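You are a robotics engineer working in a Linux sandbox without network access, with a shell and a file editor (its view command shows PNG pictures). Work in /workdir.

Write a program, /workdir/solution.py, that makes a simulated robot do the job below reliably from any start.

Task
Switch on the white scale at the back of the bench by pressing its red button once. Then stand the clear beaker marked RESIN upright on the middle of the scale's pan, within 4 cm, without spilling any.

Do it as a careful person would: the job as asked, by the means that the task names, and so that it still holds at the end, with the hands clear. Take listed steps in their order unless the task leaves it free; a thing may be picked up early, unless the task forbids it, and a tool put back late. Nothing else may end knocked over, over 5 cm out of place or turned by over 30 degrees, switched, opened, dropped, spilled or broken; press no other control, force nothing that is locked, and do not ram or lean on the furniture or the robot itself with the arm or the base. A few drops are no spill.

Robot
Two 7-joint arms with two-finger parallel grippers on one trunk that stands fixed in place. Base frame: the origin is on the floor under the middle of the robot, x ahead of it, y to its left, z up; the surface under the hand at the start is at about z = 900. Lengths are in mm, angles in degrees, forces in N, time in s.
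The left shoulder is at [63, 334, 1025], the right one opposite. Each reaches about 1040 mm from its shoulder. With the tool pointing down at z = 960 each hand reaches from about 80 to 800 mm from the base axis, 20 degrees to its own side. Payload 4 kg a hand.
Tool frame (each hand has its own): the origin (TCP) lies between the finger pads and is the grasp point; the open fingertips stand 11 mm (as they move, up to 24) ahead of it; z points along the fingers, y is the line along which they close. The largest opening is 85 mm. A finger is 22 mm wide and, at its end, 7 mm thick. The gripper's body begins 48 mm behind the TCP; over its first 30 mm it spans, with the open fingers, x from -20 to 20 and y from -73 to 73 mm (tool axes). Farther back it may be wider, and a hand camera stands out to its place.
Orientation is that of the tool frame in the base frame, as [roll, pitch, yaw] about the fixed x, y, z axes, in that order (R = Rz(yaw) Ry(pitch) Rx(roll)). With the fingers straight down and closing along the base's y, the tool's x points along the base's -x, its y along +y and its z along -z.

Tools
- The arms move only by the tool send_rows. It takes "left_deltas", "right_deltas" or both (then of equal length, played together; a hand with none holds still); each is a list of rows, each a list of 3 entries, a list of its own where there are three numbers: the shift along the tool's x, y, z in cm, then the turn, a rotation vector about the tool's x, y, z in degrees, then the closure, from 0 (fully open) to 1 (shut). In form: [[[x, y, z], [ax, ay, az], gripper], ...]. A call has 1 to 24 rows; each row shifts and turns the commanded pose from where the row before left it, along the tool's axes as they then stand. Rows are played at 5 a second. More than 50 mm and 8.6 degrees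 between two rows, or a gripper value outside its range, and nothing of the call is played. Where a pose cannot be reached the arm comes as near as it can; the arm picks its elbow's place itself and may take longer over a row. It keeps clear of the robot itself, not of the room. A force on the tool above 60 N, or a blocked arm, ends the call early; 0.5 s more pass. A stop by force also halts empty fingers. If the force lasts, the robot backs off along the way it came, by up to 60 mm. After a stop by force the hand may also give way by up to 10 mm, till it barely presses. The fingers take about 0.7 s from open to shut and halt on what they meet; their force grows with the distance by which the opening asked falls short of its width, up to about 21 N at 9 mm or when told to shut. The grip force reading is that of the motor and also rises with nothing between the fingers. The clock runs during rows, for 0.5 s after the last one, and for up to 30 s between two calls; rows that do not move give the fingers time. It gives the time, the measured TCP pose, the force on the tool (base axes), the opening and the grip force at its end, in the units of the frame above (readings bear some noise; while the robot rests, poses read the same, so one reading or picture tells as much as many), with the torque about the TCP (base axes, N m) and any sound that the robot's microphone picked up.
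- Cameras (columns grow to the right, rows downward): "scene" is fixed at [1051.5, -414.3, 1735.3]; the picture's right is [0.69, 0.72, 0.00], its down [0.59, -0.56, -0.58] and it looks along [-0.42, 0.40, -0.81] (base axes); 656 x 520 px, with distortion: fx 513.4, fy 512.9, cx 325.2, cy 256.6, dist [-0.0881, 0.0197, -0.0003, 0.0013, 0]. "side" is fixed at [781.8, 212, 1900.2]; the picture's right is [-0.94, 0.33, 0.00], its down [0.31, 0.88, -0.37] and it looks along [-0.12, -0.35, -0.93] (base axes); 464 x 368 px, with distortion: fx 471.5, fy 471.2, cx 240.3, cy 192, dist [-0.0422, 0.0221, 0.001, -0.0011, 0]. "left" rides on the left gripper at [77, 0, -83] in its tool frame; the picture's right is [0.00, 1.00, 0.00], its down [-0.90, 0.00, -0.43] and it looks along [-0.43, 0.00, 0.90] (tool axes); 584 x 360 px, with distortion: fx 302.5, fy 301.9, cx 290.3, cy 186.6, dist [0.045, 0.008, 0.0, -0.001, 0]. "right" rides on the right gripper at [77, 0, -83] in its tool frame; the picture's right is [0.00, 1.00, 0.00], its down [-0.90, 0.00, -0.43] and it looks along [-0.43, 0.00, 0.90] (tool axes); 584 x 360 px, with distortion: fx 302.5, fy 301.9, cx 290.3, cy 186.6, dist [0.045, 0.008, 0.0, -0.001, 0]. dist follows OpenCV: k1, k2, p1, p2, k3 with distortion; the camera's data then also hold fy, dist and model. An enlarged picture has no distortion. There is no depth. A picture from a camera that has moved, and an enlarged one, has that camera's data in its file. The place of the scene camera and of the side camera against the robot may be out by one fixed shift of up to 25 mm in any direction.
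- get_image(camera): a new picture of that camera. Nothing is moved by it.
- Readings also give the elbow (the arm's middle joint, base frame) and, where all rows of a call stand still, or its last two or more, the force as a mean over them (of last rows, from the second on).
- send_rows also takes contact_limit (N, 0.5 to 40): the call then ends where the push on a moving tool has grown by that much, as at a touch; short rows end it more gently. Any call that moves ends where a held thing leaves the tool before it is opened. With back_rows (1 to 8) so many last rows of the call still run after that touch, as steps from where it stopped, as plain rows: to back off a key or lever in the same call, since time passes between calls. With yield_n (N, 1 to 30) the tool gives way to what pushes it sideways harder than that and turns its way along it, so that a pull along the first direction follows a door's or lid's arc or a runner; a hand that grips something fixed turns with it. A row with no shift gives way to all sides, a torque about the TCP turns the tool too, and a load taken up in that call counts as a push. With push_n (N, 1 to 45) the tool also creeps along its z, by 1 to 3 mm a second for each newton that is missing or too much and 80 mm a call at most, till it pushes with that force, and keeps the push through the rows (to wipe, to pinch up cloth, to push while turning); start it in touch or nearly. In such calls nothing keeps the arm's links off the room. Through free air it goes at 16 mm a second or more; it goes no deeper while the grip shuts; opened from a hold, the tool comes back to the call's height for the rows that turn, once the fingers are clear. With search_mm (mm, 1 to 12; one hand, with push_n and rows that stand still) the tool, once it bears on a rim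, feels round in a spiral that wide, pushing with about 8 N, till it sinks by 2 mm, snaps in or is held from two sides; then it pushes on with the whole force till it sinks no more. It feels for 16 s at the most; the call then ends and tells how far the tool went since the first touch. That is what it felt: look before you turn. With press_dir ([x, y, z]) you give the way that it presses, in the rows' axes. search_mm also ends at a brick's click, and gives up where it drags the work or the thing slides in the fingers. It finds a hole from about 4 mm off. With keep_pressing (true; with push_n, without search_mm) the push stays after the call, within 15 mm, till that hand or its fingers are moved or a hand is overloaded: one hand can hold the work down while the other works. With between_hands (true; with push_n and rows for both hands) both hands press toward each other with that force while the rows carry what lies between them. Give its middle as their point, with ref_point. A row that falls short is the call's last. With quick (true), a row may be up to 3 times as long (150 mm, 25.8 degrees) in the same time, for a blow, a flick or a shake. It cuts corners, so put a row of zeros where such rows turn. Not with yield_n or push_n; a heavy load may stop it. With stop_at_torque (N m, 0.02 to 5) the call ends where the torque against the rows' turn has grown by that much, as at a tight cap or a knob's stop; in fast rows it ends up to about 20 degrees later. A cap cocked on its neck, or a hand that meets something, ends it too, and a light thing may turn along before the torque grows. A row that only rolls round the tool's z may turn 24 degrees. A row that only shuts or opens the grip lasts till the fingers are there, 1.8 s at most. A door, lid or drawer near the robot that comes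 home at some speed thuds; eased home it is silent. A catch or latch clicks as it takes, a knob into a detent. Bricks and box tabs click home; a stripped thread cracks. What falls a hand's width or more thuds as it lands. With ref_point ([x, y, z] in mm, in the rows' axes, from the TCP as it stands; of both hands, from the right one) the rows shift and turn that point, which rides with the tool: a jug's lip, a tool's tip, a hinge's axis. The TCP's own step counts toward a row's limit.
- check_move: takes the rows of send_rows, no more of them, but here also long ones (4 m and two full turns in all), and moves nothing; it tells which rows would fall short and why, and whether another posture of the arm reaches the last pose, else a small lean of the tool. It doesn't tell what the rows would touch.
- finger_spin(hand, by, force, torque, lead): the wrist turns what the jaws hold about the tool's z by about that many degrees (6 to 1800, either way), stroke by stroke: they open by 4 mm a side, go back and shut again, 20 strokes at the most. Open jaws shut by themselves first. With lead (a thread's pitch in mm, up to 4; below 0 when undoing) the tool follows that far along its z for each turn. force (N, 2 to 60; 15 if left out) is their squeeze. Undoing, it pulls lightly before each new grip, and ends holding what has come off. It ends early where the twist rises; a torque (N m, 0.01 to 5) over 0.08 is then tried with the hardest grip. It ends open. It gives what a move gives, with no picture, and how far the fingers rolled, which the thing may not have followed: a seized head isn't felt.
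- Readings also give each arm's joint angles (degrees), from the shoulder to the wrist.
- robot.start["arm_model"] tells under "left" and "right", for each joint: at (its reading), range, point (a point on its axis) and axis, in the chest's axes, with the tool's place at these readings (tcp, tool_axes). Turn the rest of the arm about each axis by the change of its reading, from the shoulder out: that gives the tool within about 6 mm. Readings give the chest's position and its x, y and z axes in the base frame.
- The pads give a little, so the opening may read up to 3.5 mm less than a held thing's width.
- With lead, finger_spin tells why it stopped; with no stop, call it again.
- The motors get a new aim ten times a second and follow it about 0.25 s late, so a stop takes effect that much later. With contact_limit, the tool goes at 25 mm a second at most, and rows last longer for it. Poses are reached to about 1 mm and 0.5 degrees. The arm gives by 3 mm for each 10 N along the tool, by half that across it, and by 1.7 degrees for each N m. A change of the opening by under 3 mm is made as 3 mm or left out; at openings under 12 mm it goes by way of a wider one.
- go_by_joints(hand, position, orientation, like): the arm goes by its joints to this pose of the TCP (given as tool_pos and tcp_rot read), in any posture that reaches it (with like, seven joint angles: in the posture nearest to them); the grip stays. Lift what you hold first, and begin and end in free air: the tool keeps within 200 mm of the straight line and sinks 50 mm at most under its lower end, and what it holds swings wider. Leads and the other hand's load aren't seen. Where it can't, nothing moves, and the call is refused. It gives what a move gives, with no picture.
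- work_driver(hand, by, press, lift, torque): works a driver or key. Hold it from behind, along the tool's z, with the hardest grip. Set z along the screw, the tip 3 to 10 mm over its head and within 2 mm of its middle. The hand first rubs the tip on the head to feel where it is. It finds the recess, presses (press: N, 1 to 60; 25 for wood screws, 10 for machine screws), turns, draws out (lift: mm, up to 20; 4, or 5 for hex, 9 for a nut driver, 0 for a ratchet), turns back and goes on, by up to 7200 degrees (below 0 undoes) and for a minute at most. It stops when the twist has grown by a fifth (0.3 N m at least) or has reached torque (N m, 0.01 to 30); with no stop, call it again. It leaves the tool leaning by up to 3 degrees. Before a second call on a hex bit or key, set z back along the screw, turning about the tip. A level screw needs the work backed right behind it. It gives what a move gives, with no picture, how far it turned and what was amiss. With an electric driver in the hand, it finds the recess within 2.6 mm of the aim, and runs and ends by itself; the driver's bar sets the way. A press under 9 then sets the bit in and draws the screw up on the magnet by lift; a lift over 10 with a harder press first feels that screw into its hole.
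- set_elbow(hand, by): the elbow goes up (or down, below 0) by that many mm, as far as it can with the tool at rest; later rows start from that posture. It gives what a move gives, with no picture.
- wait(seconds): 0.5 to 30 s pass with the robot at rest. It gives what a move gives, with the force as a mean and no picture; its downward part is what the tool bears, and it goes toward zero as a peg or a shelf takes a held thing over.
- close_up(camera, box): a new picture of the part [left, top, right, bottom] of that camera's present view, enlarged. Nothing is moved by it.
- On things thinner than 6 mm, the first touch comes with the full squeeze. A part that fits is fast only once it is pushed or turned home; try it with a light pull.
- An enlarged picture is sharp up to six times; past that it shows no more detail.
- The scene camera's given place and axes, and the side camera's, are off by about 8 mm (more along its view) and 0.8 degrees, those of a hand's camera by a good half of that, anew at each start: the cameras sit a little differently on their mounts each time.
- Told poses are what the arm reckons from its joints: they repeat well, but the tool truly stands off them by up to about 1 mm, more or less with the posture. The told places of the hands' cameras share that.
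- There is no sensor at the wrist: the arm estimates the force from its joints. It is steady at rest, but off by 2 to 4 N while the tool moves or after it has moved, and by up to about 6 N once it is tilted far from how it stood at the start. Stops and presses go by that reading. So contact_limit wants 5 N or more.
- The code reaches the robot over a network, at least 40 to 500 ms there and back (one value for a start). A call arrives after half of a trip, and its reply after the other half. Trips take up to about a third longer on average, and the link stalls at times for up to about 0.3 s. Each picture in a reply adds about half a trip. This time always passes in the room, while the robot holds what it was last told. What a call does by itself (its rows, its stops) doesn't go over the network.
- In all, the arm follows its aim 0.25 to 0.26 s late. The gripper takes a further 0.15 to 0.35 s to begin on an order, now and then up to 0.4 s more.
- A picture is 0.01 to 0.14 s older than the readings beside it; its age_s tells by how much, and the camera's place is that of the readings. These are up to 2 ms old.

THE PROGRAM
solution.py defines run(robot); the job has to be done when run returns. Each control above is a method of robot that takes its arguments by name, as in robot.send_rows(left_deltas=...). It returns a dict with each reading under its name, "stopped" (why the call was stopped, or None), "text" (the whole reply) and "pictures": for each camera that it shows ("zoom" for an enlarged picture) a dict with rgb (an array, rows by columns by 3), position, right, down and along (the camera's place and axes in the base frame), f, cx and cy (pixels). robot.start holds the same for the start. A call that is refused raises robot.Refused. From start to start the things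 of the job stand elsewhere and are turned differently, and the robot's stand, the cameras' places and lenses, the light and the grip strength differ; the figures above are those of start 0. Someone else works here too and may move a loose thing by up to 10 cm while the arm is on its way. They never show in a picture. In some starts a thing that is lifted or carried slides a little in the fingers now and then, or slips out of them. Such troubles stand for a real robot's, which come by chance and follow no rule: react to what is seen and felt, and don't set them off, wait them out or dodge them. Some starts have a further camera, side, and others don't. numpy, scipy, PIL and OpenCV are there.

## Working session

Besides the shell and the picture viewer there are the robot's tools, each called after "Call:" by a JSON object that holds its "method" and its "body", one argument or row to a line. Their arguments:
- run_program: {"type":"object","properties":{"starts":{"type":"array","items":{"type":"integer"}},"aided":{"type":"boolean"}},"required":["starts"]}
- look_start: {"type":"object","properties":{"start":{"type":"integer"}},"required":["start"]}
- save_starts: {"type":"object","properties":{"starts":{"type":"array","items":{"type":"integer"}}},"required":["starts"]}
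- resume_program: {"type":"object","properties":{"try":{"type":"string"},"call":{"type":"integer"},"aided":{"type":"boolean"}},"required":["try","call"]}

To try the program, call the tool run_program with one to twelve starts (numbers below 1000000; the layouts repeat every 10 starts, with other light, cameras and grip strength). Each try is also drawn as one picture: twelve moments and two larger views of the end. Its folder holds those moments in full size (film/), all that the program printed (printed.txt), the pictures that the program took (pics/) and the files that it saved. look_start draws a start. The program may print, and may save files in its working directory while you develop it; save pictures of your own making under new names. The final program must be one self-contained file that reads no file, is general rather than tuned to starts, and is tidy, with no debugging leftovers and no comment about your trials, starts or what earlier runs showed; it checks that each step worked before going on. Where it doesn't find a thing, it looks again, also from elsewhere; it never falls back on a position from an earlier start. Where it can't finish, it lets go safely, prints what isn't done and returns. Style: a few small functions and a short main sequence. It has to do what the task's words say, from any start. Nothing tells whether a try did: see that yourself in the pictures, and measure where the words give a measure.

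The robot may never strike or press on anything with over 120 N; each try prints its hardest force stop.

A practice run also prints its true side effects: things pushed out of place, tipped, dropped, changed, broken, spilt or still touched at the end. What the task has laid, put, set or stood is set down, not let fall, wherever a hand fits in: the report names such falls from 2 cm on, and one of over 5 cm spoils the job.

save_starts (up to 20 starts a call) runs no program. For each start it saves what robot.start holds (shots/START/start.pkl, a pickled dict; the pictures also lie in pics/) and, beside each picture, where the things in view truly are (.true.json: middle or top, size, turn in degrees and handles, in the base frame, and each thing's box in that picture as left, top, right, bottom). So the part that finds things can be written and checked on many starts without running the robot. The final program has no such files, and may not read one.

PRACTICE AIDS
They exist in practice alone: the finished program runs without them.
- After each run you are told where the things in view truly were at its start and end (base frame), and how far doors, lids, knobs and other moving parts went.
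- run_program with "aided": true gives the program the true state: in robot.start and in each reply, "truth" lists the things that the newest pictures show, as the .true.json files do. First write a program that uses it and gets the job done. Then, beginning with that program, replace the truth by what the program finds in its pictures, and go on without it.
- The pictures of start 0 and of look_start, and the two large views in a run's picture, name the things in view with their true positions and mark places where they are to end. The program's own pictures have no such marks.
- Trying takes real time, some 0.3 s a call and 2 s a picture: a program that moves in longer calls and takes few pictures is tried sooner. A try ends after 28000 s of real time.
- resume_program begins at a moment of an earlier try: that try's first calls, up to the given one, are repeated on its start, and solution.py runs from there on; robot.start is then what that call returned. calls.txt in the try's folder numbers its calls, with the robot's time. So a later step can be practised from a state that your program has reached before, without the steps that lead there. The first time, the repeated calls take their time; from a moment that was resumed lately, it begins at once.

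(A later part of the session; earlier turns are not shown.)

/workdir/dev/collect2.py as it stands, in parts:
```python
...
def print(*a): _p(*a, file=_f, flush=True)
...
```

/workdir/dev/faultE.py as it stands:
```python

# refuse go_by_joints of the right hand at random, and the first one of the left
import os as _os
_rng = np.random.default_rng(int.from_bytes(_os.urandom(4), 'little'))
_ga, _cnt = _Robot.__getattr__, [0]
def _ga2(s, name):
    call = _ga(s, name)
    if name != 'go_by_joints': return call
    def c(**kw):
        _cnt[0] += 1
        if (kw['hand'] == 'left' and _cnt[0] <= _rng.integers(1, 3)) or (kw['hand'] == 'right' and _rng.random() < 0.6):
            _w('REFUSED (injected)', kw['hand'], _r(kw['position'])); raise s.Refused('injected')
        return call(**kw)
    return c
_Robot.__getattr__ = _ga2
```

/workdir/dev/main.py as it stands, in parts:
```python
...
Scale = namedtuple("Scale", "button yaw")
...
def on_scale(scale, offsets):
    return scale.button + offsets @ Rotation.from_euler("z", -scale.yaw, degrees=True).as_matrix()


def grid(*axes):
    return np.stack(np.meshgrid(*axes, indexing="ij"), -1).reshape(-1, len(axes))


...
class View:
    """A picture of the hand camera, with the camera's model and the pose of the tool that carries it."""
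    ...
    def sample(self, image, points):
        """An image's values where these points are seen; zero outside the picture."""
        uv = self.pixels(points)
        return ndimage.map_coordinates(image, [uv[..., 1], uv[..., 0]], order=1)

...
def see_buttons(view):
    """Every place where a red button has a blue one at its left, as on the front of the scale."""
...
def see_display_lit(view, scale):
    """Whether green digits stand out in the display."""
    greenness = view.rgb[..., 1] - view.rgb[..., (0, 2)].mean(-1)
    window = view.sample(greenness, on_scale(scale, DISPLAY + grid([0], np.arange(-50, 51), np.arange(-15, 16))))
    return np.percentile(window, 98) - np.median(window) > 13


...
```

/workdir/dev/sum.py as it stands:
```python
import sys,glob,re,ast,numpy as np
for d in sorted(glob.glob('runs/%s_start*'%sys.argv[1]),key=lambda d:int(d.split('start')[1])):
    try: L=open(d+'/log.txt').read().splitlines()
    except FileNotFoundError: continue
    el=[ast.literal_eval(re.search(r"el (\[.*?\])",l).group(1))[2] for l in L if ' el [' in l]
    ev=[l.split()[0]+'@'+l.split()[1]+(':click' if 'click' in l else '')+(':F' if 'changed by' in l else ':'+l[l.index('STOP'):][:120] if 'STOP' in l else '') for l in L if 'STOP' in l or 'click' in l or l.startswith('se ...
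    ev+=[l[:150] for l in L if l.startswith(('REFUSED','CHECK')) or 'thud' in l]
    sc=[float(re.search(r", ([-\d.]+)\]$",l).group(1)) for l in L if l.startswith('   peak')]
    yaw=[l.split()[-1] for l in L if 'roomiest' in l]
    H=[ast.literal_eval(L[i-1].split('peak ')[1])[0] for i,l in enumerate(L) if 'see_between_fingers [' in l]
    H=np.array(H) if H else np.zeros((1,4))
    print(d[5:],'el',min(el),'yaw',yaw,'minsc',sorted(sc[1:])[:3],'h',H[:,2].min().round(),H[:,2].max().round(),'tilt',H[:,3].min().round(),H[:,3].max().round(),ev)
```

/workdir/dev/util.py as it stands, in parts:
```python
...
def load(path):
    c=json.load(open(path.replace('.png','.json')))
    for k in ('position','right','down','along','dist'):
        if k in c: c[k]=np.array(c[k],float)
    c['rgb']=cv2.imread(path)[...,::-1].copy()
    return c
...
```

View /workdir/runs/015_start69/film.png

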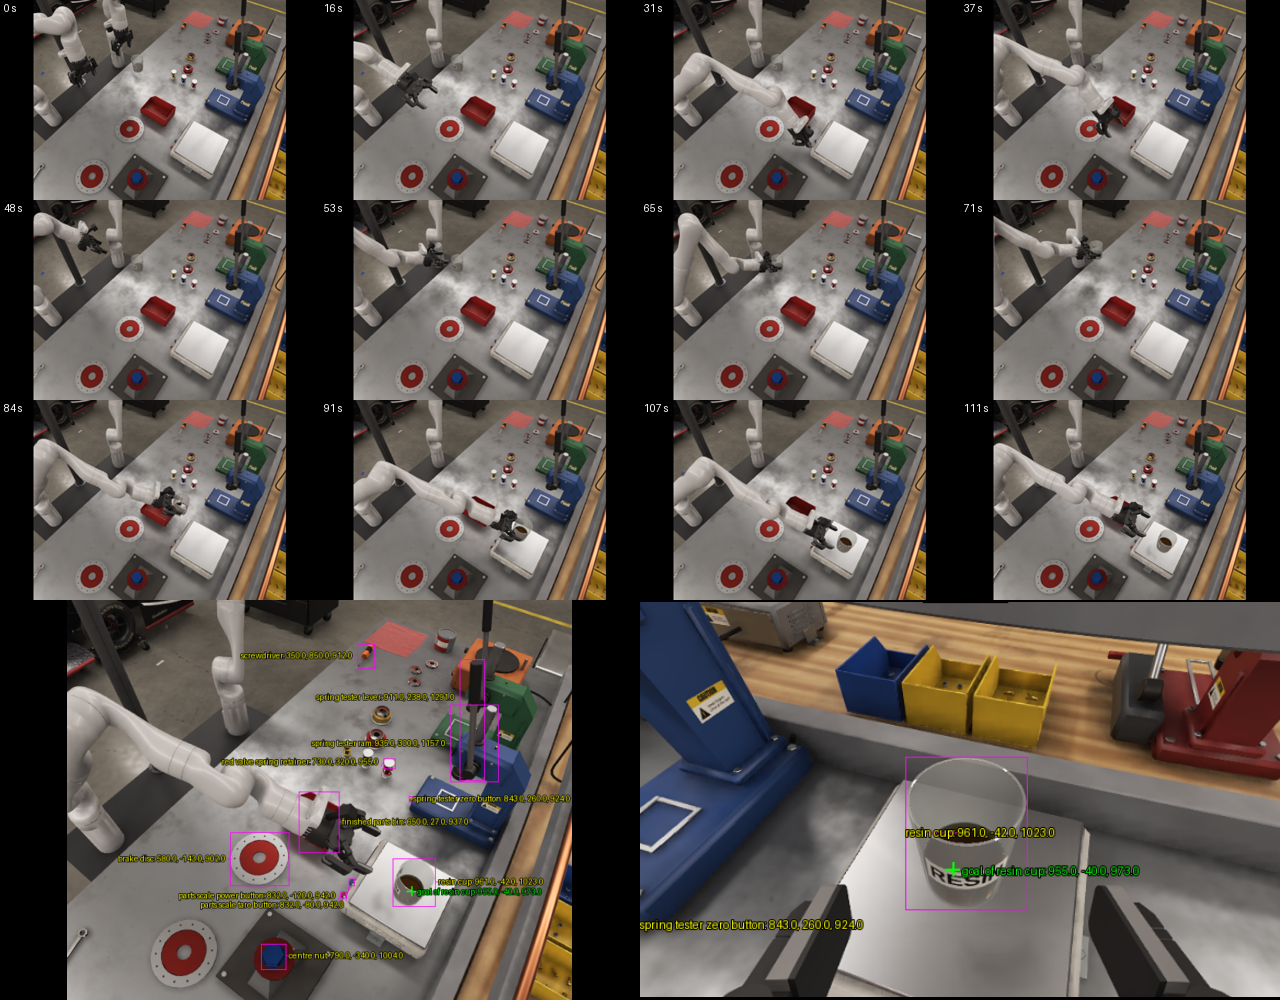

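```bash
cd /workdir && sed -n '/see_display_lit/,$p' runs/015_start86/log.txt | sed -e 's/ q \[[^]]*\] el \[[^]]*\]//' | cut -c1-150; python - <<'E'
import pickle,glob,re,ast,numpy as np,sys
from scipy.spatial.transform import Rotation as R
sys.path.insert(0,'dev'); import main as m
s=pickle.load(open(sorted(glob.glob('shots/*/start.pkl'))[0],'rb')); am=s['arm_model']['right']
def fk(q):
    Rm=np.eye(3); t=np.zeros(3)
    for a0,p,ax,a in zip(am['at'],am['point'],am['axis'],q):
        Ri=R.from_rotvec(np.array(ax)/np.linalg.norm(ax)*np.radians(a-a0)).as_matrix(); p=np.array(p)
        t=t+Rm@(p-Ri@p); Rm=Rm@Ri
    return Rm@np.array(am['tcp'])+t+[0,0,1025]
def dev(a,b):
    P=np.array([fk(q) for q in np.linspace(a,b,30)]); d=P[-1]-P[0]
    u=np.clip((P-P[0])@d/(d@d),0,1)
    return np.linalg.norm(P-P[0]-u[:,None]*d,axis=1).max().round(), (min(P[0,2],P[-1,2])-P[:,2].min()).round()
for r in sorted(glob.glob('runs/009_*/log.txt')+glob.glob('runs/015_*/log.txt')+glob.glob('runs/014_*/log.txt')):
    L=[l for l in open(r) if ' q [' in l]; Q=[ast.literal_eval(re.search(r" q (\[.*?\])",l).group(1)) for l in L]
    print(r[5:-8],[tuple(map(int,dev(Q[i-1],Q[i]))) for i in range(1,len(L)) if L[i].startswith('go_by')])
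print(dev([17, 18, -19, 82, -146, -52, 131],[64, -8, -2, 98, 29, 47, -39]))
E
```

```text
   see_display_lit bool
send_rows 37.0 [629.3, -169.4, 1032.3] [-179.7, -38.3, -0.1] F [1.2, -1.2, -0.2] op 85.2 0.0  None
send_rows 38.9 [574.3, -169.8, 1042.9] [-179.6, -38.4, -0.1] F [2.8, 0.1, 0.8] op 85.2 0.0  None
send_rows 40.6 [524.4, -170.3, 1129.6] [-179.6, -38.4, 0.0] F [3.0, 0.7, 1.2] op 85.2 0.0  None
go_by_joints 43.2 [349.7, 50.7, 1240.3] [179.7, -49.9, 38.0] F [2.7, -0.6, 0.2] op 85.2 0.2  None
PIC 3 find_beaker ([416.0, 366.0, 950.0], 0)
   peak [[416.42, 366.34], 0.78]
go_by_joints 48.3 [326.1, 188.5, 1170.4] [179.9, -45.0, 63.4] F [4.8, -0.9, -0.4] op 85.2 0.1  None
PIC 4 find_beaker ([416.0, 366.0, 950.0], 0)
   peak [[415.95, 366.54], 0.83]
   roomiest_yaw 48.26
go_by_joints 53.6 [342.8, 284.2, 1129.8] [-179.8, -66.2, 48.4] F [4.9, -0.6, 1.4] op 85.2 0.0  None
PIC 5 take_beaker ([416.0, 366.0, 950.0], 0)
   peak [[415.39, 365.81], 0.81]
send_rows 55.7 [358.7, 302.5, 1045.6] [-180.0, -66.1, 48.4] F [4.9, -0.3, 0.8] op 85.2 0.0  None
PIC 6 take_beaker ([416.0, 366.0, 950.0], 0)
   peak [[415.12, 365.67], 0.82]
send_rows 60.8 [380.8, 326.5, 957.6] [-180.0, -66.0, 48.4] F [3.4, 0.5, 0.4] op 85.2 0.0  None
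PIC 7 take_beaker ([416.0, 366.0, 950.0], 0)
   peak [[416.47, 366.5], 0.73]
send_rows 62.3 [381.7, 327.2, 957.9] [179.9, -66.0, 48.4] F [4.4, 0.2, 0.3] op 85.2 0.2  None
send_rows 65.2 [414.4, 364.6, 949.8] [179.9, -66.0, 48.4] F [5.7, -0.9, 1.9] op 85.2 0.1  None
PIC 8 take_beaker ([416.0, 366.0, 950.0], 0)
   peak [[3.48, 0.08, 49.29, -3.18], 0.58]
   see_between_fingers [[418.52, 369.36, 899.17], -3.18]
send_rows 68.7 [413.9, 364.5, 950.3] [179.9, -66.0, 48.5] F [5.1, -0.8, 1.9] op 73.6 38.4  None
PIC 9 beaker_in_hand ([416.0, 366.0, 950.0], 0)
   peak [[1.38, -0.12, 49.99, 1.97], 0.57]
   see_between_fingers [[413.77, 364.17, 900.32], 1.97]
send_rows 72.6 [413.2, 364.7, 1059.9] [180.0, -65.9, 48.5] F [3.8, -0.1, -2.1] op 73.6 38.5  None
PIC 10 beaker_in_hand ([416.0, 367.0, 1060.0], 0)
   peak [[3.27, -0.57, 50.23, -0.43], 0.68]
   see_between_fingers [[416.04, 367.05, 1010.13], -0.43]
send_rows 77.6 [524.1, 249.2, 1060.3] [-179.9, -65.9, 40.3] F [3.4, 0.1, -0.6] op 73.6 38.3  None
PIC 11 beaker_in_hand ([526.0, 251.0, 1060.0], 0)
   peak [[2.61, 0.38, 49.12, -0.59], 0.64]
   see_between_fingers [[526.24, 251.51, 1009.43], -0.59]
send_rows 82.1 [634.5, 134.5, 1060.6] [-180.0, -65.8, 32.7] F [5.0, 1.8, -0.1] op 73.6 38.3  None
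PIC 12 beaker_in_hand ([637.0, 135.0, 1060.0], 0)
   peak [[2.65, -0.34, 49.97, -0.45], 0.64]
   see_between_fingers [[637.24, 135.86, 1010.58], -0.45]
send_rows 86.5 [745.0, 19.3, 1059.7] [-179.2, -65.9, 24.1] F [2.5, 0.7, -1.7] op 73.6 38.4  None
PIC 13 beaker_in_hand ([748.0, 20.0, 1060.0], 0)
   peak [[2.79, -0.3, 50.06, -0.56], 0.66]
   see_between_fingers [[748.1, 20.41, 1009.76], -0.56]
send_rows 91.4 [851.7, -89.8, 1060.0] [-180.0, -65.8, 17.2] F [2.7, 1.2, -1.1] op 72.4 35.5  None
PIC 14 beaker_in_hand ([855.0, -89.0, 1065.0], 3)
   peak [[3.11, -0.09, 55.15, 2.24], 0.68]
   see_between_fingers [[853.02, -89.48, 1015.19], 2.24]
PIC 15 beaker_in_hand ([855.0, -89.0, 1066.0], 3)
   peak [[3.01, 0.06, 55.34, 2.27], 0.68]
   see_between_fingers [[852.87, -89.38, 1015.37], 2.27]
send_rows 100.3 [851.7, -89.5, 1019.4] [179.6, -66.5, 17.4] F [1.8, -0.2, 4.6] op 72.4 35.1  None
PIC 16 beaker_in_hand ([855.0, -89.0, 1024.0], 2)
   peak [[1.19, 0.17, 55.82, 6.27], 0.64]
   see_between_fingers [[848.17, -90.4, 975.48], 6.27]
send_rows 104.8 [851.6, -89.5, 1019.5] [179.6, -66.5, 17.4] F [3.2, 0.6, 0.7] op 85.2 0.0  None
send_rows 106.8 [798.7, -105.7, 1024.3] [179.2, -65.9, 17.8] F [2.5, 0.2, 1.0] op 85.2 0.1  None
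send_rows 107.7 [798.7, -105.8, 1028.8] [179.6, -66.5, 17.3] F [3.6, 0.0, 0.2] op 85.2 0.0  None
send_rows 109.6 [750.9, -120.5, 1130.9] [179.7, -66.5, 17.3] F [2.9, -0.3, 1.0] op 85.2 0.1  None
PIC 17 weigh_beaker ([854.0, -89.0, 1023.0], 0)
   peak [[854.4, -89.09], 0.82]
009_start1039 [(181, 0), (250, 0), (5, 0), (4, 0)]
009_start1140 [(224, 12), (254, 0), (14, 0), (40, 11)]
009_start1246 [(181, 0), (206, 0), (4, 0), (98, 0)]
009_start130 [(206, 0), (249, 0), (12, 0), (41, 12)]
009_start231 [(218, 0), (263, 0), (2, 0), (9, 0)]
009_start332 [(183, 0), (230, 0), (5, 0), (7, 0)]
009_start433 [(230, 48), (235, 0), (13, 0), (41, 0)]
009_start534 [(179, 0), (264, 0), (16, 0), (3, 0)]
009_start635 [(225, 20), (208, 0), (2, 0), (5, 0)]
009_start736 [(195, 0), (208, 0), (4, 0), (96, 0)]
009_start837 [(195, 0), (231, 0), (3, 0), (8, 0)]
009_start938 [(188, 0), (228, 0), (11, 0), (2, 0)]
014_start67 [(178, 0), (230, 0), (3, 0), (6, 0), (14, 0), (3, 0), (12, 0), (71, 0), (8, 0), (12, 0), (1, 0)]
014_start69 [(196, 0)]
014_start70 [(207, 0), (248, 0), (12, 0), (35, 6), (28, 0), (14, 0), (40, 10), (92, 0), (9, 0), (18, 0), (29, 0), (29, 0), (8, 0), (1, 0)]
015_start69 [(53, 16), (31, 0), (4, 0), (3, 0)]
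015_start80 [(61, 18), (31, 0), (14, 0), (46, 13)]
015_start81 [(44, 14), (28, 0), (3, 0), (5, 0)]
015_start83 [(85, 0), (36, 0), (15, 0), (6, 0)]
015_start85 [(67, 39), (18, 0), (3, 0), (8, 0)]
015_start86 [(70, 0), (25, 0), (5, 0), (90, 0)]
(np.float64(252.0), np.float64(0.0))
```

```bash
cd /workdir && cat dev/main.py dev/wrap.py dev/faultE.py > solution.py; python -c "import solution"; rm -f log.txt
```

```text
(no output)
```

Call:
{"method": "run_program", "body": {
  "starts": [90,92,96,99],
  "aided": true
}}

```text
start 90: the program ran to its end; ended at 97 s after 68 calls; force stops 0; side effects: none; picture: runs/016_start90/film.png
truly, at the start (base frame, mm): parts scale power button middle [832.0, -120.0, 942.0], slid to -0.0 (shut 0.0, open 4.0); resin cup middle [668.0, 64.0, 950.0], turned 17.0 degrees; parts scale pan top [955.0, -40.0, 973.0], turned -90.0 degrees; brake disc middle [580.0, -223.0, 902.0], turned -90.0 degrees; finished parts bin middle [650.0, -53.0, 937.0], turned -90.0 degrees; yellow valve spring retainer middle [580.0, 320.0, 955.0], slid to -0.0 (shut 0.0, open 16.0); valve spring middle [580.0, 320.0, 917.0], turned 90.0 degrees; centre nut middle [790.0, -340.0, 1004.0], turned 90.0 degrees; blue valve spring retainer middle [655.0, 320.0, 955.0], slid to -0.0 (shut 0.0, open 16.0)
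truly, at the end (base frame, mm): parts scale power button middle [832.0, -120.0, 942.0], slid to -0.0 (shut 0.0, open 4.0); resin cup middle [957.0, -41.0, 1023.0], turned 69.0 degrees; parts scale pan top [955.0, -40.0, 973.0], turned -90.0 degrees; parts scale tare button middle [832.0, -80.0, 942.0], slid to -0.0 (shut 0.0, open 4.0); finished parts bin middle [650.0, -53.0, 937.0], turned -90.0 degrees; centre nut middle [790.0, -340.0, 1004.0], turned 90.0 degrees; spring tester lever middle [911.0, 238.0, 1291.0], turned to -0.0 degrees (shut 0.0, open 70.0); screwdriver middle [350.0, 850.0, 912.0], turned -80.0 degrees; brake disc middle [580.0, -223.0, 902.0], turned -90.0 degrees; spring tester ram middle [935.0, 300.0, 1157.0], slid to -0.0 (shut 0.0, open 75.0); spring tester zero button middle [843.0, 260.0, 924.0], slid to -0.0 (shut 0.0, open 4.0); red valve spring retainer middle [730.0, 320.0, 955.0], slid to -0.0 (shut 0.0, open 16.0)
truly, parts that move: parts scale power button slides from 0 (shut) to 4 (open) mm: -0 at the start, -0 to 3.6 on the way, -0 at the end; yellow valve spring retainer slides from 0 (shut) to 16 (open) mm: -0 at the start, -0 to -0 on the way, -0 at the end; blue valve spring retainer slides from 0 (shut) to 16 (open) mm: -0 at the start, -0 to -0 on the way, -0 at the end; parts scale tare button slides from 0 (shut) to 4 (open) mm: -0 at the start, -0 to -0 on the way, -0 at the end; spring tester zero button slides from 0 (shut) to 4 (open) mm: -0 at the start, -0 to -0 on the way, -0 at the end; red valve spring retainer slides from 0 (shut) to 16 (open) mm: -0 at the start, -0 to -0 on the way, -0 at the end; red hub bearing slides from 0 (shut) to 14 (open) mm: 0 at the start, 0 to 0 on the way, 0 at the end; spring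 tester lever turns from 0 (shut) to 70 (open) degrees: -0 at the start, -0 to -0 on the way, -0 at the end
Done: the scale is on and the beaker stands on the middle of its pan.

start 92: the program ran to its end; ended at 102 s after 69 calls; force stops 0; side effects: none; picture: runs/016_start92/film.png
truly, at the start (base frame, mm): parts scale power button middle [782.0, -120.0, 942.0], slid to -0.0 (shut 0.0, open 4.0); resin cup middle [324.0, 300.0, 950.0], turned 127.0 degrees; parts scale pan top [905.0, -40.0, 973.0], turned -90.0 degrees; yellow valve spring retainer middle [530.0, 320.0, 955.0], slid to -0.0 (shut 0.0, open 16.0); brake disc middle [491.0, -320.0, 902.0], turned -90.0 degrees; finished parts bin middle [561.0, -150.0, 937.0], turned -90.0 degrees; valve spring middle [530.0, 320.0, 917.0], turned 90.0 degrees; blue valve spring retainer middle [605.0, 320.0, 955.0], slid to -0.0 (shut 0.0, open 16.0); valve spring middle [605.0, 320.0, 917.0], turned 90.0 degrees; red valve spring retainer middle [680.0, 320.0, 955.0], slid to -0.0 (shut 0.0, open 16.0); red hub bearing middle [580.0, 430.0, 934.0], slid to 0.0 (shut 0.0, open 14.0); wheel hub middle [580.0, 430.0, 914.0], turned 90.0 degrees; valve spring middle [680.0, 320.0, 917.0], turned 90.0 degrees; centre nut middle [740.0, -340.0, 1004.0], turned 90.0 degrees; gold hub bearing middle [540.0, 550.0, 934.0], slid to 0.0 (shut 0.0, open 14.0); wheel hub middle [540.0, 550.0, 914.0], turned 90.0 degrees
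truly, at the end (base frame, mm): parts scale power button middle [782.0, -120.0, 942.0], slid to -0.0 (shut 0.0, open 4.0); resin cup middle [906.0, -42.0, 1023.0], turned 70.0 degrees; parts scale pan top [905.0, -40.0, 973.0], turned -90.0 degrees; parts scale tare button middle [782.0, -80.0, 942.0], slid to -0.0 (shut 0.0, open 4.0); centre nut middle [740.0, -340.0, 1004.0], turned 90.0 degrees; finished parts bin middle [561.0, -150.0, 937.0], turned -90.0 degrees; spring tester lever middle [861.0, 238.0, 1291.0], turned to -0.0 degrees (shut 0.0, open 70.0); spring tester ram middle [885.0, 300.0, 1157.0], slid to -0.0 (shut 0.0, open 75.0); spring tester zero button middle [793.0, 260.0, 924.0], slid to -0.0 (shut 0.0, open 4.0); gold hub bearing middle [540.0, 550.0, 934.0], slid to 0.0 (shut 0.0, open 14.0); screwdriver middle [300.0, 850.0, 912.0], turned -80.0 degrees; wheel hub middle [540.0, 550.0, 914.0], turned 90.0 degrees
truly, parts that move: parts scale power button slides from 0 (shut) to 4 (open) mm: -0 at the start, -0 to 3.6 on the way, -0 at the end; yellow valve spring retainer slides from 0 (shut) to 16 (open) mm: -0 at the start, -0 to -0 on the way, -0 at the end; blue valve spring retainer slides from 0 (shut) to 16 (open) mm: -0 at the start, -0 to -0 on the way, -0 at the end; red valve spring retainer slides from 0 (shut) to 16 (open) mm: -0 at the start, -0 to -0 on the way, -0 at the end; red hub bearing slides from 0 (shut) to 14 (open) mm: 0 at the start, 0 to 0 on the way, 0 at the end; gold hub bearing slides from 0 (shut) to 14 (open) mm: 0 at the start, 0 to 0 on the way, 0 at the end; parts scale tare button slides from 0 (shut) to 4 (open) mm: -0 at the start, -0 to -0 on the way, -0 at the end; spring tester zero button slides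 from 0 (shut) to 4 (open) mm: -0 at the start, -0 to -0 on the way, -0 at the end
Done: the scale is on and the beaker stands on the middle of its pan.

start 96: the program ran to its end; ended at 120 s after 74 calls; force stops 0; side effects: none; picture: runs/016_start96/film.png
truly, at the start (base frame, mm): parts scale power button middle [732.0, -170.0, 942.0], slid to -0.0 (shut 0.0, open 4.0); resin cup middle [416.0, 366.0, 950.0], turned -1.0 degrees; parts scale pan top [855.0, -90.0, 973.0], turned -90.0 degrees; yellow valve spring retainer middle [480.0, 270.0, 955.0], slid to -0.0 (shut 0.0, open 16.0); valve spring middle [480.0, 270.0, 917.0], turned 90.0 degrees; blue valve spring retainer middle [555.0, 270.0, 955.0], slid to -0.0 (shut 0.0, open 16.0); combination wrench middle [270.0, -702.0, 904.0], turned -78.0 degrees; valve spring middle [555.0, 270.0, 917.0], turned 90.0 degrees; brake disc middle [490.0, -561.0, 902.0], turned -90.0 degrees; combination wrench middle [210.0, -752.0, 903.0], turned -86.0 degrees; red valve spring retainer middle [630.0, 270.0, 955.0], slid to -0.0 (shut 0.0, open 16.0); finished parts bin middle [550.0, -91.0, 937.0], turned -90.0 degrees; red hub bearing middle [530.0, 380.0, 934.0], slid to 0.0 (shut 0.0, open 14.0); wheel hub middle [530.0, 380.0, 914.0], turned 90.0 degrees; valve spring middle [630.0, 270.0, 917.0], turned 90.0 degrees
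truly, at the end (base frame, mm): parts scale power button middle [732.0, -170.0, 942.0], slid to -0.0 (shut 0.0, open 4.0); resin cup middle [853.0, -93.0, 1023.0], turned -36.0 degrees; parts scale pan top [855.0, -90.0, 973.0], turned -90.0 degrees; parts scale tare button middle [732.0, -130.0, 942.0], slid to -0.0 (shut 0.0, open 4.0); finished parts bin middle [550.0, -91.0, 937.0], turned -90.0 degrees; centre nut middle [690.0, -390.0, 1004.0], turned 90.0 degrees; spring tester lever middle [811.0, 188.0, 1291.0], turned to -0.0 degrees (shut 0.0, open 70.0); brake disc middle [480.0, -261.0, 902.0], turned -90.0 degrees; spring tester ram middle [835.0, 250.0, 1157.0], slid to -0.0 (shut 0.0, open 75.0); screwdriver middle [250.0, 800.0, 912.0], turned -80.0 degrees; spring tester zero button middle [743.0, 210.0, 924.0], slid to -0.0 (shut 0.0, open 4.0); gold hub bearing middle [490.0, 500.0, 934.0], slid to 0.0 (shut 0.0, open 14.0); wheel hub middle [490.0, 500.0, 914.0], turned 90.0 degrees; wheel bearing middle [500.0, 770.0, 906.0], turned -90.0 degrees; wheel bearing middle [470.0, 850.0, 906.0], turned -90.0 degrees; red valve spring retainer middle [630.0, 270.0, 955.0], slid to -0.0 (shut 0.0, open 16.0)
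truly, parts that move: parts scale power button slides from 0 (shut) to 4 (open) mm: -0 at the start, -0 to 3.4 on the way, -0 at the end; yellow valve spring retainer slides from 0 (shut) to 16 (open) mm: -0 at the start, -0 to -0 on the way, -0 at the end; blue valve spring retainer slides from 0 (shut) to 16 (open) mm: -0 at the start, -0 to -0 on the way, -0 at the end; red valve spring retainer slides from 0 (shut) to 16 (open) mm: -0 at the start, -0 to -0 on the way, -0 at the end; red hub bearing slides from 0 (shut) to 14 (open) mm: 0 at the start, 0 to 0 on the way, 0 at the end; gold hub bearing slides from 0 (shut) to 14 (open) mm: 0 at the start, 0 to 0 on the way, 0 at the end; parts scale tare button slides from 0 (shut) to 4 (open) mm: -0 at the start, -0 to -0 on the way, -0 at the end; spring tester lever turns from 0 (shut) to 70 (open) degrees: -0 at the start, -0 to -0 on the way, -0 at the end
Done: the scale is on and the beaker stands on the middle of its pan.

start 99: the program ran to its end; ended at 106 s after 80 calls; force stops 0; side effects: none; picture: runs/016_start99/film.png
truly, at the start (base frame, mm): parts scale power button middle [832.0, -120.0, 942.0], slid to -0.0 (shut 0.0, open 4.0); resin cup middle [337.0, 250.0, 950.0], turned -23.0 degrees; parts scale pan top [955.0, -40.0, 973.0], turned -90.0 degrees; brake disc middle [580.0, -143.0, 902.0], turned -90.0 degrees; yellow valve spring retainer middle [580.0, 320.0, 955.0], slid to -0.0 (shut 0.0, open 16.0); valve spring middle [580.0, 320.0, 917.0], turned 90.0 degrees; finished parts bin middle [650.0, 27.0, 937.0], turned -90.0 degrees; blue valve spring retainer middle [655.0, 320.0, 955.0], slid to -0.0 (shut 0.0, open 16.0); valve spring middle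 [655.0, 320.0, 917.0], turned 90.0 degrees
truly, at the end (base frame, mm): parts scale power button middle [832.0, -120.0, 942.0], slid to -0.0 (shut 0.0, open 4.0); resin cup middle [959.0, -37.0, 1023.0], turned -84.0 degrees; parts scale pan top [955.0, -40.0, 973.0], turned -90.0 degrees; parts scale tare button middle [832.0, -80.0, 942.0], slid to -0.0 (shut 0.0, open 4.0); finished parts bin middle [650.0, 27.0, 937.0], turned -90.0 degrees; centre nut middle [790.0, -340.0, 1004.0], turned 90.0 degrees; spring tester lever middle [911.0, 238.0, 1291.0], turned to -0.0 degrees (shut 0.0, open 70.0); brake disc middle [580.0, -143.0, 902.0], turned -90.0 degrees; spring tester ram middle [935.0, 300.0, 1157.0], slid to -0.0 (shut 0.0, open 75.0); spring tester zero button middle [843.0, 260.0, 924.0], slid to -0.0 (shut 0.0, open 4.0); red valve spring retainer middle [730.0, 320.0, 955.0], slid to -0.0 (shut 0.0, open 16.0)
truly, parts that move: parts scale power button slides from 0 (shut) to 4 (open) mm: -0 at the start, -0 to 3.6 on the way, -0 at the end; yellow valve spring retainer slides from 0 (shut) to 16 (open) mm: -0 at the start, -0 to -0 on the way, -0 at the end; blue valve spring retainer slides from 0 (shut) to 16 (open) mm: -0 at the start, -0 to -0 on the way, -0 at the end; parts scale tare button slides from 0 (shut) to 4 (open) mm: -0 at the start, -0 to -0 on the way, -0 at the end; spring tester zero button slides from 0 (shut) to 4 (open) mm: -0 at the start, -0 to -0 on the way, -0 at the end; red valve spring retainer slides from 0 (shut) to 16 (open) mm: -0 at the start, -0 to -0 on the way, -0 at the end; red hub bearing slides from 0 (shut) to 14 (open) mm: 0 at the start, 0 to 0 on the way, 0 at the end; gold hub bearing slides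 from 0 (shut) to 14 (open) mm: 0 at the start, 0 to 0 on the way, 0 at the end
Done: the scale is on and the beaker stands on the middle of its pan.
```

```bash
cd /workdir && python dev/sum.py 016; for r in runs/016_*; do echo $r; grep -E "REFUSED|see_scale|click|CHECK" -B1 $r/log.txt | sed -e 's/F \[[^]]*\]//' | cut -c1-140; done
```

```text
016_start90 el 1099.9 yaw ['-31.61'] minsc [0.73, 0.76, 0.76] h 50.0 56.0 tilt -1.0 3.0 ['send_rows@29.6:click:F', 'set_elbow@51.7', 'set_elbow@56.8', 'send_rows@90.5:F', 'REFUSED (injected) left [230, 660, 1240]', 'REFUSED (injected) left [280, 640, 1240]', 'REFUSED (injected) right [530.0, -170.0, 1170.0]', 'REFUSED (injected) right [350.0, 50.0, 1240.0]', 'REFUSED (injected) right [506.8, -44.68, 1170.0]', 'REFUSED (injected) right [576.87, 124.08, 1130.0]']
016_start92 el 1265.2 yaw ['77.8'] minsc [0.74, 0.76, 0.76] h 50.0 51.0 tilt -1.0 -0.0 ['send_rows@29.2:click:F', 'send_rows@95.3:F', 'REFUSED (injected) left [230, 660, 1240]', 'REFUSED (injected) right [350.0, 50.0, 1240.0]', 'REFUSED (injected) right [298.33, 192.1, 1130.0]']
016_start96 el 1294.9 yaw ['48.17'] minsc [0.72, 0.74, 0.75] h 36.0 50.0 tilt -1.0 11.0 ['send_rows@26.8:click:F', 'send_rows@111.3:F', 'REFUSED (injected) left [230, 660, 1240]', 'REFUSED (injected) right [530.0, -170.0, 1170.0]', 'CHECK right hand would fall short: row 5, 6, 7, 8, 9, 10, 11, 12 (row 5: joint 6, 7 at its end (1 is at the shoulder); short by 27.0 mm and 10.0 degre', 'REFUSED (injected) right [350.0, 50.0, 1240.0]', 'REFUSED (injected) right [325.39, 185.59, 1170.0]', 'REFUSED (injected) right [341.64, 280.01, 1130.0]']
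016_start99 el 1234.0 yaw ['75.22'] minsc [0.59, 0.72, 0.74] h 37.0 51.0 tilt -1.0 4.0 ['send_rows@29.3:click:F', 'send_rows@99.6:F', 'REFUSED (injected) left [230, 660, 1240]', 'REFUSED (injected) left [280, 640, 1240]', 'REFUSED (injected) right [530.0, -170.0, 1170.0]', 'REFUSED (injected) right [350.0, 50.0, 1240.0]', 'REFUSED (injected) right [248.82, 69.78, 1170.0]', 'REFUSED (injected) right [304.35, 143.14, 1130.0]']
runs/016_start90
REFUSED (injected) left [230, 660, 1240]
REFUSED (injected) left [280, 640, 1240]
go_by_joints 4.7 [417.2, -194.2, 1158.9] [179.9, 0.0, 179.9]  q [-8, 12, -38, 74, 8, 96, 152] el [145.0, -347.9, 1437.1] op 85.3 0.1  None
REFUSED (injected) right [530.0, -170.0, 1170.0]
--
   peak [[-0.66, 1.48, -0.19], 0.73]
   see_scale [[838.58, -119.63, 942.0], -0.19]
--
send_rows 26.5 [792.0, -120.7, 953.4] [-180.0, -37.9, 0.0]  q [-133, -58, -114, 68, -62, 46, 17] el [297.2, -57.9, 1242.1] op 0.0 28.6  None
send_rows 29.6 [807.7, -120.1, 953.6] [179.9, -37.6, 0.0]  q [-136, -60, -114, 64, -62, 48, 15] el [312.0, -63.2, 1231.1] op 0.0 25.8 click 
--
send_rows 37.4 [625.5, -120.7, 1130.9] [-179.7, -38.2, -0.6]  q [-106, -38, -92, 82, -46, 57, 11] el [123.9, -71.9, 1351.0] op 84.7 0.0  Non
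REFUSED (injected) right [350.0, 50.0, 1240.0]
--
   peak [[674.34, 64.55], 0.76]
REFUSED (injected) right [506.8, -44.68, 1170.0]
--
   roomiest_yaw -31.61
REFUSED (injected) right [576.87, 124.08, 1130.0]
runs/016_start92
REFUSED (injected) left [230, 660, 1240]
--
   peak [[-2.45, 2.6, -1.04], 0.74]
   see_scale [[782.52, -118.91, 942.0], -1.04]
--
send_rows 26.0 [742.3, -119.2, 954.2] [-179.9, -37.9, -1.1]  q [21, 39, -4, 81, 36, 30, -51] el [307.0, -239.0, 1352.9] op 0.0 25.8  None
send_rows 29.2 [757.3, -118.7, 954.6] [-179.9, -37.8, -1.1]  q [20, 41, -4, 77, 34, 31, -49] el [318.2, -239.9, 1344.8] op 0.0 22.9 click ST
--
send_rows 38.8 [575.7, -116.3, 1130.1] [-179.8, -38.0, -1.2]  q [28, 12, -7, 90, 30, 50, -49] el [137.1, -295.1, 1436.9] op 85.3 0.1  None
REFUSED (injected) right [350.0, 50.0, 1240.0]
--
   roomiest_yaw 77.8
REFUSED (injected) right [298.33, 192.1, 1130.0]
runs/016_start96
REFUSED (injected) left [230, 660, 1240]
go_by_joints 5.0 [309.1, -575.9, 1208.0] [-180.0, 0.0, 180.0]  q [-26, 6, 22, 71, -2, 104, -132] el [97.9, -354.8, 1443.0] op 85.0 0.0  None
REFUSED (injected) right [530.0, -170.0, 1170.0]
CHECK right hand would fall short: row 5, 6, 7, 8, 9, 10, 11, 12 (row 5: joint 6, 7 at its end (1 is at the shoulder); short by 27.0 mm and 
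--
   peak [[-3.97, 0.98, -1.05], 0.72]
   see_scale [[729.18, -169.31, 942.0], -1.05]
--
send_rows 23.1 [691.2, -170.7, 954.0] [179.7, -37.8, -1.0]  q [22, 31, 3, 95, 33, 21, -49] el [263.1, -252.0, 1385.0] op 0.0 22.3  None
send_rows 26.8 [707.4, -170.0, 954.0] [179.5, -37.6, -0.9]  q [21, 33, 2, 92, 32, 23, -46] el [276.1, -253.9, 1378.2] op 0.0 19.3 click STOP
--
send_rows 37.6 [524.9, -167.4, 1129.3] [-179.7, -38.2, -1.2]  q [29, 2, -2, 101, 27, 46, -46] el [75.1, -328.0, 1445.0] op 85.0 0.1  None
REFUSED (injected) right [350.0, 50.0, 1240.0]
--
   peak [[415.55, 364.11], 0.78]
REFUSED (injected) right [325.39, 185.59, 1170.0]
--
   roomiest_yaw 48.17
REFUSED (injected) right [341.64, 280.01, 1130.0]
runs/016_start99
REFUSED (injected) left [230, 660, 1240]
REFUSED (injected) left [280, 640, 1240]
go_by_joints 4.0 [357.5, -116.5, 1158.9] [179.9, 0.1, -180.0]  q [37, 7, 2, 78, 0, 95, 145] el [104.1, -303.0, 1442.1] op 85.2 0.0  None
REFUSED (injected) right [530.0, -170.0, 1170.0]
--
   peak [[-3.67, 2.58, -0.44], 0.76]
   see_scale [[831.65, -116.56, 942.0], -0.44]
--
send_rows 26.0 [791.1, -118.5, 954.1] [-179.8, -37.9, -0.6]  q [-138, -52, -131, 69, -42, 38, 7] el [298.2, -96.1, 1282.2] op 0.0 22.8  None
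send_rows 29.3 [807.7, -118.1, 954.2] [179.9, -37.8, -0.4]  q [-140, -54, -130, 64, -43, 40, 6] el [312.1, -98.0, 1269.0] op 0.0 17.9 click 
--
send_rows 37.8 [624.6, -117.6, 1130.0] [-179.9, -38.1, -0.3]  q [-110, -29, -110, 82, -27, 50, -1] el [120.0, -127.2, 1389.0] op 85.2 0.0  N
REFUSED (injected) right [350.0, 50.0, 1240.0]
--
   peak [[332.44, 251.46], 0.59]
REFUSED (injected) right [248.82, 69.78, 1170.0]
--
   roomiest_yaw 75.22
REFUSED (injected) right [304.35, 143.14, 1130.0]
```

```bash
cd /workdir && mkdir -p view && python - <<'E'
import pickle,glob,numpy as np,sys,re,ast,cv2
sys.path.insert(0,'dev'); import main as m
def val(view,scale):
    g=view.rgb[...,1]-view.rgb[...,(0,2)].mean(-1)
    w=view.sample(g,m.on_scale(scale,m.DISPLAY+m.grid([0],np.arange(-50,51),np.arange(-15,16))))
    return np.percentile(w,98)-np.median(w)
off,on,near=[],[],[]
for d in sorted(glob.glob('runs/00[7-9]_*')+glob.glob('runs/01*')):
    try: S=pickle.load(open(d+'/shots.pkl','rb')); L=open(d+'/log.txt').read()
    except Exception: continue
    r=re.search(r"see_scale (\[\[.*)",L)
    if not r: continue
    b,y=ast.literal_eval(r.group(1)); sc=m.Scale(np.array(b),y)
    V=lambda s:m.View(s['pic'],*s['pose'],s['err'] if s['err'] is not None else np.zeros(3))
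    for i,s in enumerate(S):
        if s['caller']=='switch_on' :
            n=[x.button for x in m.see_buttons(V(s)) if np.linalg.norm(x.button-sc.button)<25]
            near.append(round(float(np.linalg.norm(n[0]-sc.button)),1) if n else None)
            if n: sc=m.Scale(n[0],y)
            off.append(val(V(s),sc))
        if s['caller']=='<genexpr>': on.append(val(V(s),sc))
print(len(off),'off',np.sort(off).round(1)[-8:]); print(len(on),'on',np.sort(on).round(1)[:8]); print(near)
S=pickle.load(open('runs/014_start70/shots.pkl','rb'))
idx=[i for i,s in enumerate(S) if s['caller'] in('find_beaker','<genexpr>','switch_on')]; print([(i,S[i]['caller']) for i in idx],len(S))
ims=[S[i]['pic']['rgb'] for i in idx[:2]+idx[-2:]]
cv2.imwrite('view/a.png',np.vstack([np.hstack(ims[:2]),np.hstack(ims[2:])])[...,::-1])
E
grep -E "^(go_by|PIC)" runs/014_start70/log.txt | cut -c1-40 | tail -32 | tr '\n' ';'
```

```text
51 off [6.  6.  6.1 6.6 6.9 6.9 7.  7.9]
51 on [24.8 28.7 29.7 30.7 30.9 30.9 31.  31. ]
[1.2, 2.2, 1.9, 0.7, 2.3, 3.2, 0.8, 2.2, 2.7, 0.5, 3.1, 0.1, 1.0, 1.6, 5.2, 2.6, 2.8, 2.4, 2.9, 2.7, 1.3, 3.0, 0.4, 0.8, 3.4, 3.8, 2.9, 2.2, 4.6, 5.1, 3.7, 6.0, 0.6, 0.7, 2.3, 0.7, 0.1, 3.7, 0.2, 4.4, 2.7, 2.0, 3.0, 4.1, 4.8, 0.4, 0.4, 4.9, 1.2, 3.3, 2.2]
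[(1, 'switch_on'), (2, '<genexpr>'), (3, 'find_beaker'), (4, 'find_beaker'), (10, 'find_beaker'), (11, 'find_beaker'), (24, 'find_beaker'), (25, 'find_beaker'), (26, 'find_beaker'), (27, 'find_beaker'), (28, 'find_beaker'), (29, 'find_beaker')] 40
PIC 15 take_beaker ([668.0, 63.0, 950.0];PIC 16 beaker_in_hand ([667.0, 62.0, 950;PIC 17 beaker_in_hand ([668.0, 62.0, 105;PIC 18 beaker_in_hand ([811.0, -8.0, 105;PIC 19 beaker_in_hand ([952.0, -81.0, 10;PIC 20 beaker_in_hand ([966.0, -91.0, 10;PIC 21 beaker_in_hand ([967.0, -91.0, 10;PIC 22 beaker_in_hand ([967.0, -90.0, 10;PIC 23 weigh_beaker ([967.0, -90.0, 1023;go_by_joints 134.4 [349.5, 50.2, 1240.2];PIC 24 find_beaker ([967.0, -90.0, 1023.;go_by_joints 137.1 [520.4, 20.2, 1219.1];PIC 25 find_beaker ([967.0, -90.0, 1023.;go_by_joints 140.8 [289.5, 190.0, 1200.6;PIC 26 find_beaker ([967.0, -90.0, 1023.;go_by_joints 144.8 [400.2, -150.2, 1239.;PIC 27 find_beaker ([967.0, -90.0, 1023.;go_by_joints 149.4 [700.2, -60.4, 1180.0;PIC 28 find_beaker ([967.0, -90.0, 1023.;go_by_joints 154.3 [775.2, -140.6, 1169.;PIC 29 find_beaker ([967.0, -90.0, 1023.;go_by_joints 157.3 [860.3, -117.6, 1132.;PIC 30 take_beaker ([967.0, -90.0, 1023.;PIC 31 take_beaker ([967.0, -90.0, 1023.;PIC 32 take_beaker ([967.0, -90.0, 1023.;PIC 33 take_beaker ([967.0, -90.0, 1023.;PIC 34 beaker_in_hand ([967.0, -90.0, 10;PIC 35 beaker_in_hand ([967.0, -89.0, 10;PIC 36 beaker_in_hand ([960.0, -39.0, 10;PIC 37 beaker_in_hand ([960.0, -39.0, 10;PIC 38 beaker_in_hand ([960.0, -39.0, 10;PIC 39 weigh_beaker ([960.0, -39.0, 1023;
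```

View /workdir/view/a.png

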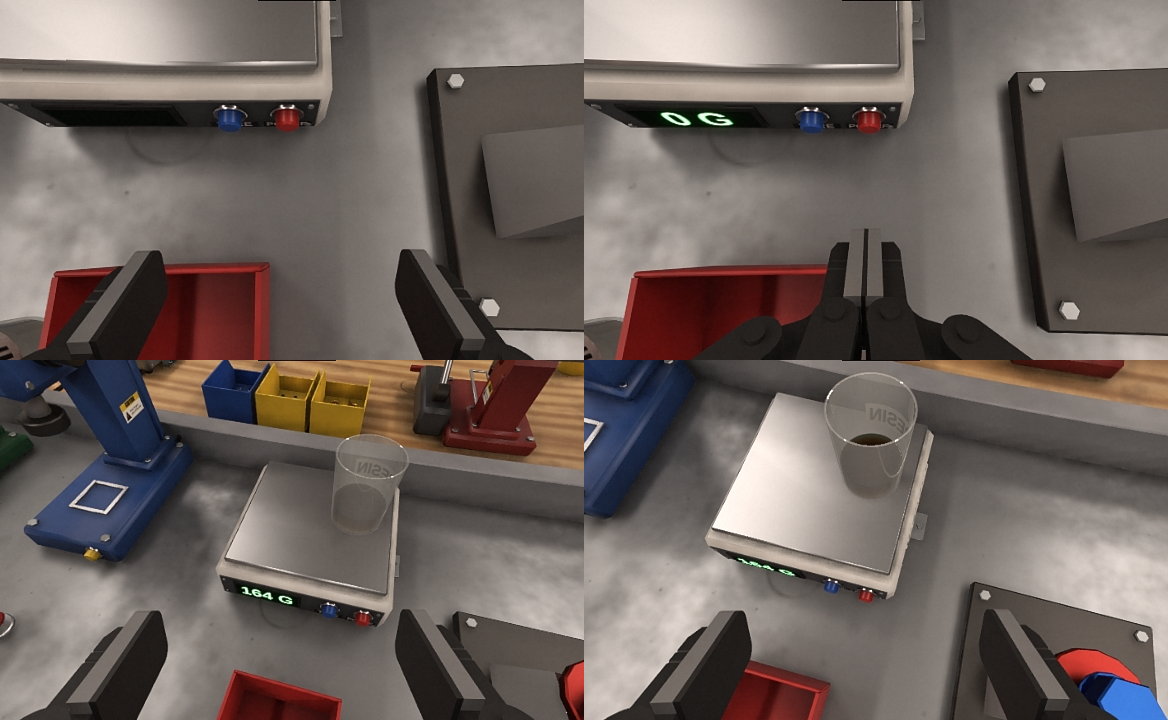

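```bash
cd /workdir && python - <<'E'
import ast,collections
src=open('dev/main.py').read(); t=ast.parse(src)
loads=collections.Counter(n.id for n in ast.walk(t) if isinstance(n,ast.Name) and isinstance(n.ctx,ast.Load))
attrs=collections.Counter(n.attr for n in ast.walk(t) if isinstance(n,ast.Attribute) and isinstance(n.ctx,ast.Load))
for n in ast.walk(t):
    if isinstance(n,(ast.FunctionDef,ast.ClassDef)) and not loads[n.name] and not attrs[n.name]: print('unused def',n.name)
    if isinstance(n,ast.Name) and isinstance(n.ctx,ast.Store) and not loads[n.id] and n.id!='_': print('unused name',n.id,n.lineno)
    if isinstance(n,ast.Attribute) and isinstance(n.ctx,ast.Store) and not attrs[n.attr]: print('unused attr',n.attr)
    if isinstance(n,(ast.Import,ast.ImportFrom)):
        for a in n.names:
            if not loads[a.asname or a.name]: print('unused import',a.name)
    if isinstance(n,ast.FunctionDef):
        used={x.id for x in ast.walk(n) if isinstance(x,ast.Name) and isinstance(x.ctx,ast.Load)}
        for a in n.args.args:
            if a.arg not in used: print('unused arg',n.name,a.arg)
        for x in ast.walk(n):
            if isinstance(x,ast.Name) and isinstance(x.ctx,ast.Store) and x.id not in used and x.id!='_': print('unused local',n.name,x.id)
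print(len(src.splitlines()), 'truth' in src, 'open(' in src)
E
sed -i 's/np.median(window) > 13/np.median(window) > 14/' dev/main.py; cp dev/main.py solution.py; rm -f log.txt; awk 'length>120' solution.py; md5sum solution.py
```

```text
unused def run
unused def __init__
unused def __init__
561 False False
326db2bf0a4e0a8dfa8c372c2e62097c  solution.py
```

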